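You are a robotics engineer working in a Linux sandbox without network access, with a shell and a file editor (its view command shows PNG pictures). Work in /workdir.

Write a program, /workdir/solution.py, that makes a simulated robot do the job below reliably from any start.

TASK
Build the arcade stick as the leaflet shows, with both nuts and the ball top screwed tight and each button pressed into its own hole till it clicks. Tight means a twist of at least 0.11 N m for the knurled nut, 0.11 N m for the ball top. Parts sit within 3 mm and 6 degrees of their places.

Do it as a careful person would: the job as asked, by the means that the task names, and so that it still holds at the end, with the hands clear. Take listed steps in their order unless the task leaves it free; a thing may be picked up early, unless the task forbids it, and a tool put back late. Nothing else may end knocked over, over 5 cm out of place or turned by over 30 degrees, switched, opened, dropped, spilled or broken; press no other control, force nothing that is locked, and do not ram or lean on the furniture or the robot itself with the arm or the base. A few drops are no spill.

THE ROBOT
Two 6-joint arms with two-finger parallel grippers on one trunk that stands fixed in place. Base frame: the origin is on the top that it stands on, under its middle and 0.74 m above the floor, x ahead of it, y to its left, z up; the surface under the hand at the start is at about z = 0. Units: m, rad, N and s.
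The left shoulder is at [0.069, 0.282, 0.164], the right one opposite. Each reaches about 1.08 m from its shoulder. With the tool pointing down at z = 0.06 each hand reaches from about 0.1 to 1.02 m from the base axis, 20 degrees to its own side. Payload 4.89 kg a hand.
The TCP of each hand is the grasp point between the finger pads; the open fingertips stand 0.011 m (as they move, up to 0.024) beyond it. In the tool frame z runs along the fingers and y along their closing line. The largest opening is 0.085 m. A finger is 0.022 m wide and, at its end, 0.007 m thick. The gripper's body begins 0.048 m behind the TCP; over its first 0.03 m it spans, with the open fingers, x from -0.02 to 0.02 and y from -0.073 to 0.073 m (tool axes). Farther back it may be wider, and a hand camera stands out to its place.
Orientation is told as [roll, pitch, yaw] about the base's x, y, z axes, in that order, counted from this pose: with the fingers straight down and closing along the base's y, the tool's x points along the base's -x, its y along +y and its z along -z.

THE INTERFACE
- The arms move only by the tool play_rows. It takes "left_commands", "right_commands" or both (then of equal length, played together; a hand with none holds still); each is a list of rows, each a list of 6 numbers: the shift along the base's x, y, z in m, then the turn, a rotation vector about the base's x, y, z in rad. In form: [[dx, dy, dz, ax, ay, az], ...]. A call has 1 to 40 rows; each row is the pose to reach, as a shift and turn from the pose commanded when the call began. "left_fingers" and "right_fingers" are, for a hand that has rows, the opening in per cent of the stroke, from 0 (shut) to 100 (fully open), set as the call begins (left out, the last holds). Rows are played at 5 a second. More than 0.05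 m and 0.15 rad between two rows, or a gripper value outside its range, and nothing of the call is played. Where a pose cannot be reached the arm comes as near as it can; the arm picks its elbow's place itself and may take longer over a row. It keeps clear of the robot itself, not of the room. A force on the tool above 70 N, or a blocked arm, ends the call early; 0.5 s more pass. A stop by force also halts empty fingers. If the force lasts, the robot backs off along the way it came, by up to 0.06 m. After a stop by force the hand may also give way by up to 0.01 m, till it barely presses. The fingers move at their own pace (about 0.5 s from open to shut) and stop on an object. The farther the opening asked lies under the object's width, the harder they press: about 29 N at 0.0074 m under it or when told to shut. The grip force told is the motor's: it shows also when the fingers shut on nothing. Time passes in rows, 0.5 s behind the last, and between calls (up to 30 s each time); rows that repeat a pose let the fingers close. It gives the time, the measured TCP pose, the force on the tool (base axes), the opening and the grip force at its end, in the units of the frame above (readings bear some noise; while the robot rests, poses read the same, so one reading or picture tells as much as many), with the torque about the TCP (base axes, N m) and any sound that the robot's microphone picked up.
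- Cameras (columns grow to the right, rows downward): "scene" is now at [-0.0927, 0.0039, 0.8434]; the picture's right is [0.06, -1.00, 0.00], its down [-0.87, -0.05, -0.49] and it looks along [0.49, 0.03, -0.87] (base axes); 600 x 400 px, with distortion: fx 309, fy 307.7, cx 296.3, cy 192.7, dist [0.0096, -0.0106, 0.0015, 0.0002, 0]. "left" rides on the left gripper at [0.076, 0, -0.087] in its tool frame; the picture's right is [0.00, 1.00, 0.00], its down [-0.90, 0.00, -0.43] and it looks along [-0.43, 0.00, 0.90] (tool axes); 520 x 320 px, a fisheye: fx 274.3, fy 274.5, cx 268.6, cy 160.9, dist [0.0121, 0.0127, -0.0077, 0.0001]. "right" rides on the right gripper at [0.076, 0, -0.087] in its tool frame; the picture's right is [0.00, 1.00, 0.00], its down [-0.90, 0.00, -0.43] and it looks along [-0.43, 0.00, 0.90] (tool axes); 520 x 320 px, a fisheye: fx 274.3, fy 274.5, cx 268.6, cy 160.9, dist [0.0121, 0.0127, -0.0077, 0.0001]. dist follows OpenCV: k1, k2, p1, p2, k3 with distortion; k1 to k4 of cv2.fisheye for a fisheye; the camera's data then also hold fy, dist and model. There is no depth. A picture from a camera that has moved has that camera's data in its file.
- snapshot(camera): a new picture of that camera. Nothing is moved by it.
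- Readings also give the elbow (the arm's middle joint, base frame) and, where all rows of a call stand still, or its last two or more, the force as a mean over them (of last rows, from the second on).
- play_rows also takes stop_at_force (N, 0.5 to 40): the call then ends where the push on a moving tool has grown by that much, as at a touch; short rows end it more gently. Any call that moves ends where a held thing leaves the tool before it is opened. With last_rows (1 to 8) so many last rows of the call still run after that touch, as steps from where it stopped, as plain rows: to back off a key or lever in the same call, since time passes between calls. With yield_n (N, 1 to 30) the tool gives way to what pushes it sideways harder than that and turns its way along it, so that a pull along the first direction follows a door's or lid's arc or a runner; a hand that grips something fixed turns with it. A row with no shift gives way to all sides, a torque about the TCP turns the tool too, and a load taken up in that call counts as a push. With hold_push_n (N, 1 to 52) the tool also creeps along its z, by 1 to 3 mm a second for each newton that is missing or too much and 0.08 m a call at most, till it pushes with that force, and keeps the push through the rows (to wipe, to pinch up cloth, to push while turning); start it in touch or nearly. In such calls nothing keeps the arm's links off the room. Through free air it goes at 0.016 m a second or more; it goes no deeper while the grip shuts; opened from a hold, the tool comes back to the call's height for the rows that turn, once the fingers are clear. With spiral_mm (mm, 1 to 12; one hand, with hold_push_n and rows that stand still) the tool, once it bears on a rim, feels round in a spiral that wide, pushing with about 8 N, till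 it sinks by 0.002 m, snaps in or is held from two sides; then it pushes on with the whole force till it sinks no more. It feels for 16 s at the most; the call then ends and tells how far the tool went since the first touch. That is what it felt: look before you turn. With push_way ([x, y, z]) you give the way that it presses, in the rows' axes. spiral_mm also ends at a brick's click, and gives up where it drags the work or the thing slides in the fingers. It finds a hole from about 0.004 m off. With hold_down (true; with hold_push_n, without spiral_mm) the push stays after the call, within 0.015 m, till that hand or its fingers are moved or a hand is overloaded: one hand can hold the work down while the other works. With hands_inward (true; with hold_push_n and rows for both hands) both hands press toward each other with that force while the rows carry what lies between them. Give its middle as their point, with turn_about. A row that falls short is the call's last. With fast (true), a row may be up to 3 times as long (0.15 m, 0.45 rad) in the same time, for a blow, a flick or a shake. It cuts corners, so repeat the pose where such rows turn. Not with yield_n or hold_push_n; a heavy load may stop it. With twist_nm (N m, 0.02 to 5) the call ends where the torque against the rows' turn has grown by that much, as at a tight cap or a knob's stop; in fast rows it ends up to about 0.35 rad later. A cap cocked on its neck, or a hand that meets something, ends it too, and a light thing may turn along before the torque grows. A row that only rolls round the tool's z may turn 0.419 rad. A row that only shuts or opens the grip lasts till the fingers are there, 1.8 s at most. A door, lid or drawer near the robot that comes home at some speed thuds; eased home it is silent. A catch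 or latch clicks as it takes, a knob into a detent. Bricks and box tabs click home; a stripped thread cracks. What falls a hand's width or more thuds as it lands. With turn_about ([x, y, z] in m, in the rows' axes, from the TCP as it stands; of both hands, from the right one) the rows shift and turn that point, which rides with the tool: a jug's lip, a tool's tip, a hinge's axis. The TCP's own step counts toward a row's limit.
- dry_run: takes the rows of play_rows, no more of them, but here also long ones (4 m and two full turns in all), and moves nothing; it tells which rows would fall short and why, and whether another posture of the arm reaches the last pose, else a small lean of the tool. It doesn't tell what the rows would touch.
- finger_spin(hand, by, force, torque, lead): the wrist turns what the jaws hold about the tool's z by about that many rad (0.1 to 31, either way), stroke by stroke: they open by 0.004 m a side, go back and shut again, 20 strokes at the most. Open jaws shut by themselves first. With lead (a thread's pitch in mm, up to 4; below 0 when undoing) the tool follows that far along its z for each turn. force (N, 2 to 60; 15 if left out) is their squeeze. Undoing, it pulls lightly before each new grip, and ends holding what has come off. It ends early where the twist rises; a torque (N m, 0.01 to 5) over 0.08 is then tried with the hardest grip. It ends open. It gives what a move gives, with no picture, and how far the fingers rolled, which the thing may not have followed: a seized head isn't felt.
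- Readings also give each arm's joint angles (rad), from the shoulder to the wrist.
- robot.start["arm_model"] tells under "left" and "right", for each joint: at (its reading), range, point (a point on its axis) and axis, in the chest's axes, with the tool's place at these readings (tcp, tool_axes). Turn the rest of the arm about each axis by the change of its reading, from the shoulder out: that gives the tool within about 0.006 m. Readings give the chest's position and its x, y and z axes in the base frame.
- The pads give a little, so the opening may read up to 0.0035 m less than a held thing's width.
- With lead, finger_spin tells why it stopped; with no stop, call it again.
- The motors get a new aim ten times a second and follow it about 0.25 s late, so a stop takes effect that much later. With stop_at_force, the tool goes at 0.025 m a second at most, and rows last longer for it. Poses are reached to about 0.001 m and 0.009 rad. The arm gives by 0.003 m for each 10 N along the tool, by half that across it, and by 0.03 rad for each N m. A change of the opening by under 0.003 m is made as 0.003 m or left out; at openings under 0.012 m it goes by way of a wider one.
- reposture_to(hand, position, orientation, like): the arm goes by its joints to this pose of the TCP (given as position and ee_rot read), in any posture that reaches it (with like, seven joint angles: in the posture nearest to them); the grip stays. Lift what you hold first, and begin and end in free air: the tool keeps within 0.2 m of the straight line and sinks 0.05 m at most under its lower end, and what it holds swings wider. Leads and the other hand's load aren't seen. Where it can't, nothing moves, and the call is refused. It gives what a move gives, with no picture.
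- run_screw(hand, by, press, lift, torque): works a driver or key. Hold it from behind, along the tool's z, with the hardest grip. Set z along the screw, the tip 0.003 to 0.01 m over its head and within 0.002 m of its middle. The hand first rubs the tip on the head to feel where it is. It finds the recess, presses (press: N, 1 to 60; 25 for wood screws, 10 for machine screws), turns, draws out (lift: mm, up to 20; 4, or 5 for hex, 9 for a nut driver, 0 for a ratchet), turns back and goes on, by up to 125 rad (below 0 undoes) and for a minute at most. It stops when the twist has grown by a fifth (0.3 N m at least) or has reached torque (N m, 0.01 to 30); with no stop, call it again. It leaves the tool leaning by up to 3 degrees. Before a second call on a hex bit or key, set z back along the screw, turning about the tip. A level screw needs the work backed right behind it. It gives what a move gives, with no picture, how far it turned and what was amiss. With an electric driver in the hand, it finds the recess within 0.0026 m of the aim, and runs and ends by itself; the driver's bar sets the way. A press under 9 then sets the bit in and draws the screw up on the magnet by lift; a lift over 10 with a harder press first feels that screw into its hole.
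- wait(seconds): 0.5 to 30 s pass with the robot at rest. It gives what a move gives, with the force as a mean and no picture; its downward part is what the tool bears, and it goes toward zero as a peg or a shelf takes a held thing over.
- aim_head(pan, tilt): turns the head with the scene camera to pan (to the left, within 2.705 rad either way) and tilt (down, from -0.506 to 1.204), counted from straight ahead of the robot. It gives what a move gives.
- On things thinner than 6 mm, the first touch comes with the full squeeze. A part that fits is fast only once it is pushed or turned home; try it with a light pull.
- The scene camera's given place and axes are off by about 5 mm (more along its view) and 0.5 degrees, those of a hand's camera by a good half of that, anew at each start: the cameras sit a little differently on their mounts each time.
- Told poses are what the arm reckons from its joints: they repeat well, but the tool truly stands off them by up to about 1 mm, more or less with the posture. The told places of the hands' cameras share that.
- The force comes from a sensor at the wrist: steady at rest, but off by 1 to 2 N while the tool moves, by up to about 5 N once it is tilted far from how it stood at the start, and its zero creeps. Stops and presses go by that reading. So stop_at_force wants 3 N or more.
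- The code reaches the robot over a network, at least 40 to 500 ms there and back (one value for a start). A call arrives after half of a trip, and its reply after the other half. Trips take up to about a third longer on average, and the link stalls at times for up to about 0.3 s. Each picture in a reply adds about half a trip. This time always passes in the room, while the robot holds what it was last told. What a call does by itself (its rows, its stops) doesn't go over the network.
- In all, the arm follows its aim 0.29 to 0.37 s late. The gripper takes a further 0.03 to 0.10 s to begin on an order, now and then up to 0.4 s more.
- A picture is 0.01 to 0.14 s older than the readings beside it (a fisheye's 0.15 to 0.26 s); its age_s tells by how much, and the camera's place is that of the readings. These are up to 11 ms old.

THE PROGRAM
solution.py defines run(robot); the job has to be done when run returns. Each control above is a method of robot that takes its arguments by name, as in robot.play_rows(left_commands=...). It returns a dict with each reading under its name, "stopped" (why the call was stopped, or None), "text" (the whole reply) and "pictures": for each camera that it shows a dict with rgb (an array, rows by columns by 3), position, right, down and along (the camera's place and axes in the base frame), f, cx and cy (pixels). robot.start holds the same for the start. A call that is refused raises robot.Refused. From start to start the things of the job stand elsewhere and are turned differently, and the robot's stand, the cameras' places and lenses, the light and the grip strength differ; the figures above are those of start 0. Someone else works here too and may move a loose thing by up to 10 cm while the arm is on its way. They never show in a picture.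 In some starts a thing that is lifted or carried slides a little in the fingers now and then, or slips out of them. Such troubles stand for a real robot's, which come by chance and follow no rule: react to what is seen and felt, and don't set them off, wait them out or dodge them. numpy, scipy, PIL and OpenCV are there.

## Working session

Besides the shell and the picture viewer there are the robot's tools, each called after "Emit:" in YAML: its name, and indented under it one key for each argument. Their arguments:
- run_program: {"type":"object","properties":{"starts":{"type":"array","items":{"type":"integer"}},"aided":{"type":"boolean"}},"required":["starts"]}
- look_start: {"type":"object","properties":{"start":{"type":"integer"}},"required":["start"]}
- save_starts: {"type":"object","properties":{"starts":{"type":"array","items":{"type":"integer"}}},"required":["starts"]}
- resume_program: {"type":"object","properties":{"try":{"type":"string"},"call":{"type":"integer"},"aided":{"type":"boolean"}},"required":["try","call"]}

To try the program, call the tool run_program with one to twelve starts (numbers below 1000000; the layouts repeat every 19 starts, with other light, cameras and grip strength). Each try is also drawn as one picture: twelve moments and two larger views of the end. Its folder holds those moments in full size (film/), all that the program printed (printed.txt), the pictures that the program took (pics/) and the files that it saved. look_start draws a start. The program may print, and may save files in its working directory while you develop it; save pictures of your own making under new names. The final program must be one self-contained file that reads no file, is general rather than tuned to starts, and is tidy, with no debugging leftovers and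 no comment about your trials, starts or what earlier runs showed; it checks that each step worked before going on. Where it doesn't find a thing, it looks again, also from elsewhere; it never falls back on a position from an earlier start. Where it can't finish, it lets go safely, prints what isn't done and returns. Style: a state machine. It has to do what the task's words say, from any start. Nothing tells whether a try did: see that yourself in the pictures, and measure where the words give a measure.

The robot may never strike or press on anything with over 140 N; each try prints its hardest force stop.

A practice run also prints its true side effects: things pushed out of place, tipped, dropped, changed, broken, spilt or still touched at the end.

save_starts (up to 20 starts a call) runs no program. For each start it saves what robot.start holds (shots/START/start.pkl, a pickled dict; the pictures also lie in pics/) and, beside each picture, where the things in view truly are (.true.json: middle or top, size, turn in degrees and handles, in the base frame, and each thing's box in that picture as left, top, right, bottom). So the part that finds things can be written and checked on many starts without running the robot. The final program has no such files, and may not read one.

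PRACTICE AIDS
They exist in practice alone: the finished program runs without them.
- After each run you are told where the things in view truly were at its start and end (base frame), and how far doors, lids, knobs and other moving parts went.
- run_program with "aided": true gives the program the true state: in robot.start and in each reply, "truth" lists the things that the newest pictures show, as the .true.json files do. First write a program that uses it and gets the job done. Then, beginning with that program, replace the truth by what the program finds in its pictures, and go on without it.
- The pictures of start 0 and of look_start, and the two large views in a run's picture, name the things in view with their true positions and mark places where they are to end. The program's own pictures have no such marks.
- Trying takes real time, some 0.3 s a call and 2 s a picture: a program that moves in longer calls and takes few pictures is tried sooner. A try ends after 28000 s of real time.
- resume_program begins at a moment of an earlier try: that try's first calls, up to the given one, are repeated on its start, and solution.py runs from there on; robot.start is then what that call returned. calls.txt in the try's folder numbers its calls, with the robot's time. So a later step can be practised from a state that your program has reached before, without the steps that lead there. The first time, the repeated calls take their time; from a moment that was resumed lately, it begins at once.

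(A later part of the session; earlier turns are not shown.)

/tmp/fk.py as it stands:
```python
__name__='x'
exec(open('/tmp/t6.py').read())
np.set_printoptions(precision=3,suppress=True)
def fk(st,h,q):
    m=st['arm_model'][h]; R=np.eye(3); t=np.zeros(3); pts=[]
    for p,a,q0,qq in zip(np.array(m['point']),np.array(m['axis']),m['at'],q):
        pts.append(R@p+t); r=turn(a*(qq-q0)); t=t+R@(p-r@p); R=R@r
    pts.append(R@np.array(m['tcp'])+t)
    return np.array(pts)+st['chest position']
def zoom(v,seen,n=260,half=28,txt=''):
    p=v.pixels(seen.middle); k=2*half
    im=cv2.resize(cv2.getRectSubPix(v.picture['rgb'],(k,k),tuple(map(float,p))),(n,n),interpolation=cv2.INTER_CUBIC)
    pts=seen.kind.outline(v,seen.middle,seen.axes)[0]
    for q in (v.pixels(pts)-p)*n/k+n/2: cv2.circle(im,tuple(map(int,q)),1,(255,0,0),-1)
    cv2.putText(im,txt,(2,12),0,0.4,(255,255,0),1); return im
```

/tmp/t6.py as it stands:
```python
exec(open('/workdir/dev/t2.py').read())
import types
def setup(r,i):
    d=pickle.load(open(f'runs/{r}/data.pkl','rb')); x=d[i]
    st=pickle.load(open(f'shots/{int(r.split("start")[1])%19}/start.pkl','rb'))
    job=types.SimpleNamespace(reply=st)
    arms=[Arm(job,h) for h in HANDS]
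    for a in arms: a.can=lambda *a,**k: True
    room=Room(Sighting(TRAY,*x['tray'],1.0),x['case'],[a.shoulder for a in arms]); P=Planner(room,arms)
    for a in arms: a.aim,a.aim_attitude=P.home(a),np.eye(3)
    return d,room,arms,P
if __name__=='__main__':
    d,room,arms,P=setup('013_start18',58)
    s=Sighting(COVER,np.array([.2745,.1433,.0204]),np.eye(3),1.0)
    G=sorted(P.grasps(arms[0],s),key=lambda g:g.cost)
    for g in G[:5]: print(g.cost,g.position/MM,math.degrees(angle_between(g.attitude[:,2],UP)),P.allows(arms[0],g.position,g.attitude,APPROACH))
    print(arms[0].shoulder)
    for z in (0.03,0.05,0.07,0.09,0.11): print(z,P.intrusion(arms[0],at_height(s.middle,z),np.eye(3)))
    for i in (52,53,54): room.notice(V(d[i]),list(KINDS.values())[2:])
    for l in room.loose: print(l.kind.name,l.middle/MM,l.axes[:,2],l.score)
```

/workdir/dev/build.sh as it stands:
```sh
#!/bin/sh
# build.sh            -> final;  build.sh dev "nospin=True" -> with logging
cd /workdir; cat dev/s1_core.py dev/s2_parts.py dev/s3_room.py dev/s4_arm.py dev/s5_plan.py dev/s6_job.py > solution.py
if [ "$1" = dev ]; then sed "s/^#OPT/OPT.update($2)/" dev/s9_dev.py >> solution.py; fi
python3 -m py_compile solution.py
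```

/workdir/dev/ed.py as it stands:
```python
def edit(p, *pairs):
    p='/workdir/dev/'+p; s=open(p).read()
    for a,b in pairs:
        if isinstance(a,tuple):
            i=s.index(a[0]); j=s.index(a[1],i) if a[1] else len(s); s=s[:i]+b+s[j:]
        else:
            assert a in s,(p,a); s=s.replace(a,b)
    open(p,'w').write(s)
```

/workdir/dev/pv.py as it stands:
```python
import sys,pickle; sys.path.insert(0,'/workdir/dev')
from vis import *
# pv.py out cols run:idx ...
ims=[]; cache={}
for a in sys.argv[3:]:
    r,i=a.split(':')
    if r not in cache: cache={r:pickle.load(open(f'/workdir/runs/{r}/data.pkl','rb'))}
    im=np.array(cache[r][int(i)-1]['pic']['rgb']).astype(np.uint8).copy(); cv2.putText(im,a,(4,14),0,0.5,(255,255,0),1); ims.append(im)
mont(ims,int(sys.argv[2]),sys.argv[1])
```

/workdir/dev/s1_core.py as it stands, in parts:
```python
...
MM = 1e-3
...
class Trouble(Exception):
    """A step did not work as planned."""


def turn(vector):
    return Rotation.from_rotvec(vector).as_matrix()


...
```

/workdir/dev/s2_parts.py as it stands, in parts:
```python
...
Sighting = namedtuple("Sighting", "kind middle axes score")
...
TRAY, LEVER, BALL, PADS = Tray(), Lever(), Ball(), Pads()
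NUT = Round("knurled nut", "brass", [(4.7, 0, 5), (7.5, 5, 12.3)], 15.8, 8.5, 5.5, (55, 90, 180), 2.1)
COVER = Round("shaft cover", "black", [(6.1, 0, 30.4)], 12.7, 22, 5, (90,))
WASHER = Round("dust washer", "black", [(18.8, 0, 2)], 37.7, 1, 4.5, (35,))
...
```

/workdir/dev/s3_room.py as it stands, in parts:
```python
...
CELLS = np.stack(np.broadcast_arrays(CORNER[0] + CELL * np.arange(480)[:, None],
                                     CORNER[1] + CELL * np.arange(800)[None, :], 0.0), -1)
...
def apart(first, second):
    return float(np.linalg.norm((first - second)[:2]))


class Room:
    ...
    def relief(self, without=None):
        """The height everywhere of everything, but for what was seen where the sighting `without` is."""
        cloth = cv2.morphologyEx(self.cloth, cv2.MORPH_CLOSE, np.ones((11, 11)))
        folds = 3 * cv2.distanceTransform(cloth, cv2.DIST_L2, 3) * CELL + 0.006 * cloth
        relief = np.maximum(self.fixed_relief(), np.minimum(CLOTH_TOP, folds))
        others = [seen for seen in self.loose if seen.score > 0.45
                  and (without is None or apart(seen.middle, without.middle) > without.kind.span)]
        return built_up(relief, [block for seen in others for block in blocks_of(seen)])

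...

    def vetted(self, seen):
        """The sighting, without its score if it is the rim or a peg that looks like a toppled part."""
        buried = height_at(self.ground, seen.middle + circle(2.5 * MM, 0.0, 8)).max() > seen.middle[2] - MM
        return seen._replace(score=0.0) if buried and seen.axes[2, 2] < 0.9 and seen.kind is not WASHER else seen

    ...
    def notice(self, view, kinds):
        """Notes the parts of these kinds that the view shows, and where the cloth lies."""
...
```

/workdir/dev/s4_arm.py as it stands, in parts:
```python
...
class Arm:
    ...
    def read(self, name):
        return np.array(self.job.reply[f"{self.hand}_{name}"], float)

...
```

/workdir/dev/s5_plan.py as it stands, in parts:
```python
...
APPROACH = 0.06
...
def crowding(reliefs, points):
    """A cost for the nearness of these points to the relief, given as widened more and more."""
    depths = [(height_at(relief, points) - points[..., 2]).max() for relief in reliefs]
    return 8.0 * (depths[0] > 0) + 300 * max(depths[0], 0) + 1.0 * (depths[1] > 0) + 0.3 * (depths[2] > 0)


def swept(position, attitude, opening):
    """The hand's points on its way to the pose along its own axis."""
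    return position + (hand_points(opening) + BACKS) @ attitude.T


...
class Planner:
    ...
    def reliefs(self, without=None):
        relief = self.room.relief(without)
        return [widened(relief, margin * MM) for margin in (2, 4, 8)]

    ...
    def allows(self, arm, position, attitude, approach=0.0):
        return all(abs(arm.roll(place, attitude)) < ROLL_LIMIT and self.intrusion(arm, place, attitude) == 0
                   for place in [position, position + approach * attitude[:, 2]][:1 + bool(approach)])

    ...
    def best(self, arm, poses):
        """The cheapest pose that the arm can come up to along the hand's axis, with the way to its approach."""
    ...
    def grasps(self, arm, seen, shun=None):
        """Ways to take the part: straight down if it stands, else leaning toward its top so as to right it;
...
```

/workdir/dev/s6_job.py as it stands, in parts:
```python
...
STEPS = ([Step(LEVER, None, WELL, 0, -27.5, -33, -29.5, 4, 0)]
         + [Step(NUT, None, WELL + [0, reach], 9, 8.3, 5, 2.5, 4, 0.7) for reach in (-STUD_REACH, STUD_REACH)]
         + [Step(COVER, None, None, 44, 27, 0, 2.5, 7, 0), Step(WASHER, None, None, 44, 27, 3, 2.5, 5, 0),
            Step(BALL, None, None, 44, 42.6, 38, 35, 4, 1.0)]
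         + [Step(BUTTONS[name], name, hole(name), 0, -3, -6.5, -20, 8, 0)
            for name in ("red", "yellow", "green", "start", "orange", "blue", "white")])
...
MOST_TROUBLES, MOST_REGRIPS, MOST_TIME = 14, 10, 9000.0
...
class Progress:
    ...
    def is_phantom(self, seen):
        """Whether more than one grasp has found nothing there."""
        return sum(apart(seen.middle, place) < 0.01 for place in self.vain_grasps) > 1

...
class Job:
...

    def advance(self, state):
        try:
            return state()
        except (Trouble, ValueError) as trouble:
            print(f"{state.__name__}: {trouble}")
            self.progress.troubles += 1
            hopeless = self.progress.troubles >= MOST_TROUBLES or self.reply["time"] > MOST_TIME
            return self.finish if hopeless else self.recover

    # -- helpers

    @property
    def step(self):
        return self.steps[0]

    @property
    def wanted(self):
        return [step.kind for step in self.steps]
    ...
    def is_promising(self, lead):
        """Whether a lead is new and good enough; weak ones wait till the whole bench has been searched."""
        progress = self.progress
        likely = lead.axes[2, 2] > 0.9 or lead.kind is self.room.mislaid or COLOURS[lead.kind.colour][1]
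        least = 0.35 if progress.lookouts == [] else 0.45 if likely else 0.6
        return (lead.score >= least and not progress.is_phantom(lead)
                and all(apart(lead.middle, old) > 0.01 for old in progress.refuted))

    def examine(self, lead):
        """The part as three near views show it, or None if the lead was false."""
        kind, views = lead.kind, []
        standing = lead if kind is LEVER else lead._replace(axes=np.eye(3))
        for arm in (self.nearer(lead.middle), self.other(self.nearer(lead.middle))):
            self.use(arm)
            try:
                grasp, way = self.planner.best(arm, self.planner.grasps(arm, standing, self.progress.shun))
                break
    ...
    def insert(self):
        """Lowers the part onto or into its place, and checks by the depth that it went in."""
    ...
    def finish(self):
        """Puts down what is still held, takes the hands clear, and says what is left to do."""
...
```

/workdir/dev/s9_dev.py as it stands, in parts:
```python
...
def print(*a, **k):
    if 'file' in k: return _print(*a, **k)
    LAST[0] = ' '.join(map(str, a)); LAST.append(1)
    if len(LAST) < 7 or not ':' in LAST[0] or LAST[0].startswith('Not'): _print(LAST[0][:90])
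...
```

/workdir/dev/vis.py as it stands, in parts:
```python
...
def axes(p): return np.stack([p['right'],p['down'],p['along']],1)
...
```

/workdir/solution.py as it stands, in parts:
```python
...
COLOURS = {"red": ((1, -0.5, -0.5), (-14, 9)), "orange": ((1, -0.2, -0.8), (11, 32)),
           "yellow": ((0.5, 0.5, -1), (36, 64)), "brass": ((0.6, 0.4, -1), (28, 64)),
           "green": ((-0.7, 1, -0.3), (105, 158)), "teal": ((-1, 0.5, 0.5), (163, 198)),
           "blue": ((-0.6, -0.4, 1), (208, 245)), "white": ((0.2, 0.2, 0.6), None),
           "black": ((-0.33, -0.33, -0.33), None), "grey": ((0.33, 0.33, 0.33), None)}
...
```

```bash
cd /workdir; cat > /tmp/l2.py <<'E'
exec(open('/tmp/fk.py').read())
for run,i,m in (('049_start9518',25,[190.4,162.3,11.4]),):
    d,room,arms,P=setup(run,i); x=d[i]
    arms[0].aim,arms[0].aim_attitude=x['pos'],x['att']
    for a in arms: a.job.reply=dict(a.job.reply)
    seen=Sighting(NUT,np.array(m)*MM,np.eye(3),0.8)
    for j in range(max(0,i-12),i+1):
        if d[j]['mount'] is not None and d[j]['hand']=='left': room.notice(V(d[j]),[NUT,COVER,WASHER,BALL])
    G=sorted(P.grasps(arms[0],seen),key=lambda g:g.cost)
    R=P.reliefs(seen); last=None
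    for g in G[:60]:
        e=tuple(np.degrees(Rotation.from_matrix(g.attitude).as_euler('xyz')).round())
        if e!=last: print('%.2f'%g.cost,e[1:],(g.position/MM).round(1),round(g.opening/MM,1),P.allows(arms[0],g.position,g.attitude,APPROACH),'%.1f'%crowding(R,np.vstack([*swept(g.position,g.attitude,g.opening)])))
        last=e
    print(room.ground[130:145,480])
E
python3 /tmp/l2.py | sed 's/np.float64//g' | head -24
```

```text
2.17 ((17.0), (-20.0)) [196.  160.3  33.3] 25.8 True 0.0
2.18 ((17.0), (-10.0)) [196.3 161.3  33.3] 25.8 True 0.0
2.20 ((17.0), (0.0)) [196.4 162.3  33.3] 25.8 False 0.0
2.22 ((17.0), (10.0)) [196.3 163.3  33.3] 25.8 False 0.0
2.46 ((17.0), (-30.0)) [195.6 159.3  33.3] 25.8 True 0.3
2.49 ((-17.0), (-170.0)) [196.3 163.3  33.3] 25.8 False 0.0
2.51 ((-17.0), (180.0)) [196.4 162.3  33.3] 25.8 False 0.0
2.52 ((-17.0), (170.0)) [196.3 161.3  33.3] 25.8 True 0.0
2.57 ((17.0), (-20.0)) [196.  160.3  33.3] 20.8 True 0.0
2.58 ((17.0), (-10.0)) [196.3 161.3  33.3] 20.8 True 0.0
2.60 ((17.0), (0.0)) [196.4 162.3  33.3] 20.8 False 0.0
2.62 ((17.0), (10.0)) [196.3 163.3  33.3] 20.8 False 0.0
2.66 ((17.0), (-10.0)) [192.2 162.   33.3] 25.8 False 0.0
2.68 ((17.0), (0.0)) [192.2 162.3  33.3] 25.8 False 0.0
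2.70 ((17.0), (10.0)) [192.2 162.6  33.3] 25.8 False 0.0
2.76 ((30.0), (-20.0)) [196.7 160.   33.4] 25.8 True 0.0
2.77 ((30.0), (-10.0)) [197.  161.1  33.4] 25.8 True 0.0
2.78 ((30.0), (0.0)) [197.1 162.3  33.4] 25.8 True 0.0
2.79 ((30.0), (10.0)) [197.  163.5  33.4] 25.8 True 0.0
2.81 ((30.0), (20.0)) [196.7 164.6  33.4] 25.8 True 0.0
2.84 ((40.0), (-20.0)) [200.3 158.7  32.6] 25.8 True 0.0
2.85 ((40.0), (-10.0)) [200.8 160.5  32.6] 25.8 True 0.0
2.86 ((40.0), (0.0)) [201.  162.3  32.6] 25.8 True 0.0
2.86 ((17.0), (-30.0)) [195.6 159.3  33.3] 20.8 True 0.3
```

```bash
cd /workdir; cat >> /tmp/l2.py <<'E'
    print('----')
    for g in G:
        e=np.degrees(Rotation.from_matrix(g.attitude).as_euler('xyz')).round()
        if e[1]==17 and e[2]==-80 and g.opening>0.025: print('%.2f'%g.cost,(g.position/MM).round(1),P.allows(arms[0],g.position,g.attitude,APPROACH))
    for l in room.loose: print(l.kind.name,(l.middle/MM).round(),'%.2f'%l.score)
    print('best',P.best(arms[0],G)[0][:2])
    print([ (j,d[j]['tag'],(d[j]['pos']/MM).round().tolist(),np.degrees(Rotation.from_matrix(d[j]['att']).as_euler('xyz')).round().tolist()) for j in range(23,29)])
E
python3 /tmp/l2.py | sed 's/np.float64//g' | sed -n '/----/,$p'; python3 dev/pv.py /tmp/a.png 3 049_start9518:24 049_start9518:25 049_start9518:26
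```

```text
----
12.84 [191.4 156.4  33.3] True
13.32 [190.7 160.5  33.3] True
13.51 [190.2 163.4  33.9] True
13.72 [192.2 152.3  33.3] True
15.45 [192.7 149.2  33.3] True
ball top [431. 227.  20.] 0.84
dust washer [330. 200.  18.] 0.90
knurled nut [191. 162.  11.] 0.84
shaft cover [205. 249.  20.] 0.76
dust washer [ 439. -227.   17.] 0.36
dust washer [406. 247.  17.] 0.50
shaft cover [ 433. -230.   11.] 0.46
dust washer [ 453. -231.   17.] 0.46
knurled nut [ 328. -308.   13.] 0.44
knurled nut [200. 101.  11.] 0.83
best ((2.1651469766878364), array([0.196, 0.16 , 0.033]))
[(23, 'find', [254.0, 192.0, 93.0], [0.0, 17.0, -20.0]), (24, 'find', [220.0, 99.0, 93.0], [0.0, 17.0, -20.0]), (25, 'find', [212.0, 155.0, 91.0], [0.0, 17.0, -20.0]), (26, 'find', [264.0, 72.0, 93.0], [0.0, 17.0, -70.0]), (27, 'find', [170.0, 37.0, 94.0], [0.0, 17.0, -70.0]), (28, 'find', [208.0, 80.0, 91.0], [0.0, 17.0, -70.0])]
```

```bash
cd /workdir; cat > /tmp/l3.py <<'E'
exec(open('/tmp/fk.py').read())
run,i,m='049_start9518',25,[190.4,162.3,11.4]
d,room,arms,P=setup(run,i); x=d[i]
seen=Sighting(NUT,np.array(m)*MM,np.eye(3),0.8)
for j in range(i+1):
    if d[j]['tag'] in('survey','find'): room.notice(V(d[j]),[s.kind for s in STEPS[-d[j]['left']:]])
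for l in room.loose:
    if apart(l.middle,seen.middle)<0.09: print(l.kind.name,(l.middle/MM).round(),l.axes[:,2].round(2),'%.2f'%l.score)
arms[0].aim,arms[0].aim_attitude=x['pos'],x['att']
G=sorted(P.grasps(arms[0],seen),key=lambda g:g.cost)
g=P.best(arms[0],G)[0]; print(g.cost,g.position,np.degrees(Rotation.from_matrix(g.attitude).as_euler('xyz')))
print('cloth near',room.cloth[np.linalg.norm(CELLS[...,:2]-seen.middle[:2],axis=-1)<0.1].sum())
E
python3 /tmp/l3.py
```

```text
knurled nut [191. 162.  11.] [0. 0. 1.] 0.84
shaft cover [205. 249.  20.] [0. 0. 1.] 0.76
knurled nut [200. 101.  11.] [0. 0. 1.] 0.83
start button [183. 168.  18.] [-0.99 -0.01  0.14] 0.44
white button [188. 140.  21.] [0.99 0.02 0.16] 0.49
19.97900809856865 [0.19  0.163 0.034] [  0.  17. -80.]
cloth near 0
```

```bash
cd /workdir; python3 - <<'E'
import sys; sys.path.insert(0,'dev')
from ed import edit
edit('s3_room.py', ("""        others = [seen for seen in self.loose if seen.score > 0.45
""", """        others = [seen for seen in self.loose if self.is_credible(seen)
"""), ("""    def vetted(self, seen):""", """    def is_credible(self, seen):
        \"\"\"Whether a sighting is good enough to act on; shadows look much like a toppled part without a hue.\"\"\"
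        likely = seen.axes[2, 2] > 0.9 or seen.kind is self.mislaid or COLOURS[seen.kind.colour][1]
        return seen.score >= (0.45 if likely else 0.6)

    def vetted(self, seen):"""))
edit('s6_job.py', (("        likely = lead.axes[2, 2] > 0.9", "    def examine"), """        good = lead.score >= 0.35 if progress.lookouts == [] else self.room.is_credible(lead)
        return good and not progress.is_phantom(lead) and all(apart(lead.middle, at) > 0.01 for at in progress.refuted)

"""))
E
python3 /tmp/l3.py; awk 'length>120' dev/s[1-6]*.py; dev/build.sh; grep -n -A6 "def is_promising" solution.py
```

```text
knurled nut [191. 162.  11.] [0. 0. 1.] 0.84
shaft cover [205. 249.  20.] [0. 0. 1.] 0.76
knurled nut [200. 101.  11.] [0. 0. 1.] 0.83
start button [183. 168.  18.] [-0.99 -0.01  0.14] 0.44
white button [188. 140.  21.] [0.99 0.02 0.16] 0.49
2.1651469766878364 [0.196 0.16  0.033] [  0.  17. -20.]
cloth near 0
1594:    def is_promising(self, lead):
1595-        """Whether a lead is new and good enough; weak ones wait till the whole bench has been searched."""
1596-        progress = self.progress
1597-        good = lead.score >= 0.35 if progress.lookouts == [] else self.room.is_credible(lead)
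1598-        return good and not progress.is_phantom(lead) and all(apart(lead.middle, at) > 0.01 for at in progress.refuted)
1599-
1600-    def examine(self, lead):
```

```bash
cd /workdir; python3 - <<'E'
import sys; sys.path.insert(0,'dev')
from ed import edit
edit('s1_core.py', ('''    """A step did not work as planned."""
''', '''    """A step did not work as planned."""


# Besides Trouble: what a fit raises on a picture that shows too little.
FAULTS = (Trouble, ValueError, IndexError, cv2.error)
'''))
edit('s6_job.py', (("    def advance(self, state):", "    # -- helpers"), '''    def advance(self, state):
        if self.progress.troubles >= MOST_TROUBLES or self.reply["time"] > MOST_TIME:
            return self.finish()
        try:
            return state()
        except FAULTS as trouble:
            print(f"{state.__name__}: {trouble}")
            self.progress.troubles += 1
            return self.recover

'''), ("except (Trouble, ValueError) as trouble:", "except FAULTS as trouble:"))
E
dev/build.sh; awk 'length>120' solution.py; python3 - <<'E'
import ast,re,collections
src=open('/workdir/solution.py').read(); t=ast.parse(src)
words=collections.Counter(re.findall(r'[A-Za-z_][A-Za-z_0-9]*',src))
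for n in ast.walk(t):
    if isinstance(n,(ast.FunctionDef,ast.ClassDef)) and words[n.name]<2 and not n.name.startswith('__'): print('unused def',n.name)
    if isinstance(n,ast.FunctionDef):
        st={x.id for x in ast.walk(n) if isinstance(x,ast.Name) and isinstance(x.ctx,ast.Store)}|{a.arg for a in n.args.args}
        ld={x.id for x in ast.walk(n) if isinstance(x,ast.Name) and isinstance(x.ctx,ast.Load)}
        u=st-ld-{'_','self'}
        if u: print('unused in',n.name,u)
for n in t.body:
    if isinstance(n,ast.Assign):
        for x in ast.walk(n.targets[0]):
            if isinstance(x,ast.Name) and words[x.id]<2: print('unused const',x.id)
attrs=collections.Counter(x.attr for x in ast.walk(t) if isinstance(x,ast.Attribute) and isinstance(x.ctx,ast.Load))
for x in ast.walk(t):
    if isinstance(x,ast.Attribute) and isinstance(x.ctx,ast.Store) and not attrs[x.attr]: print('attr never read',x.attr)
E
grep -nE "open\(|pickle|truth|TEST|import " solution.py | grep -v is_open; wc -l solution.py
```

```text
2:import functools
3:import itertools
4:import math
5:from collections import namedtuple
7:import cv2
8:import numpy as np
9:from scipy.optimize import least_squares
10:from scipy.spatial.transform import Rotation
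1947 solution.py
```

```bash
cd /workdir; mkdir -p dev/old/v051; cp dev/s[1-69]*.py solution.py dev/old/v051/; md5sum solution.py
```

```text
d470d9922ae16ab7477dd65e82824f62  solution.py
```

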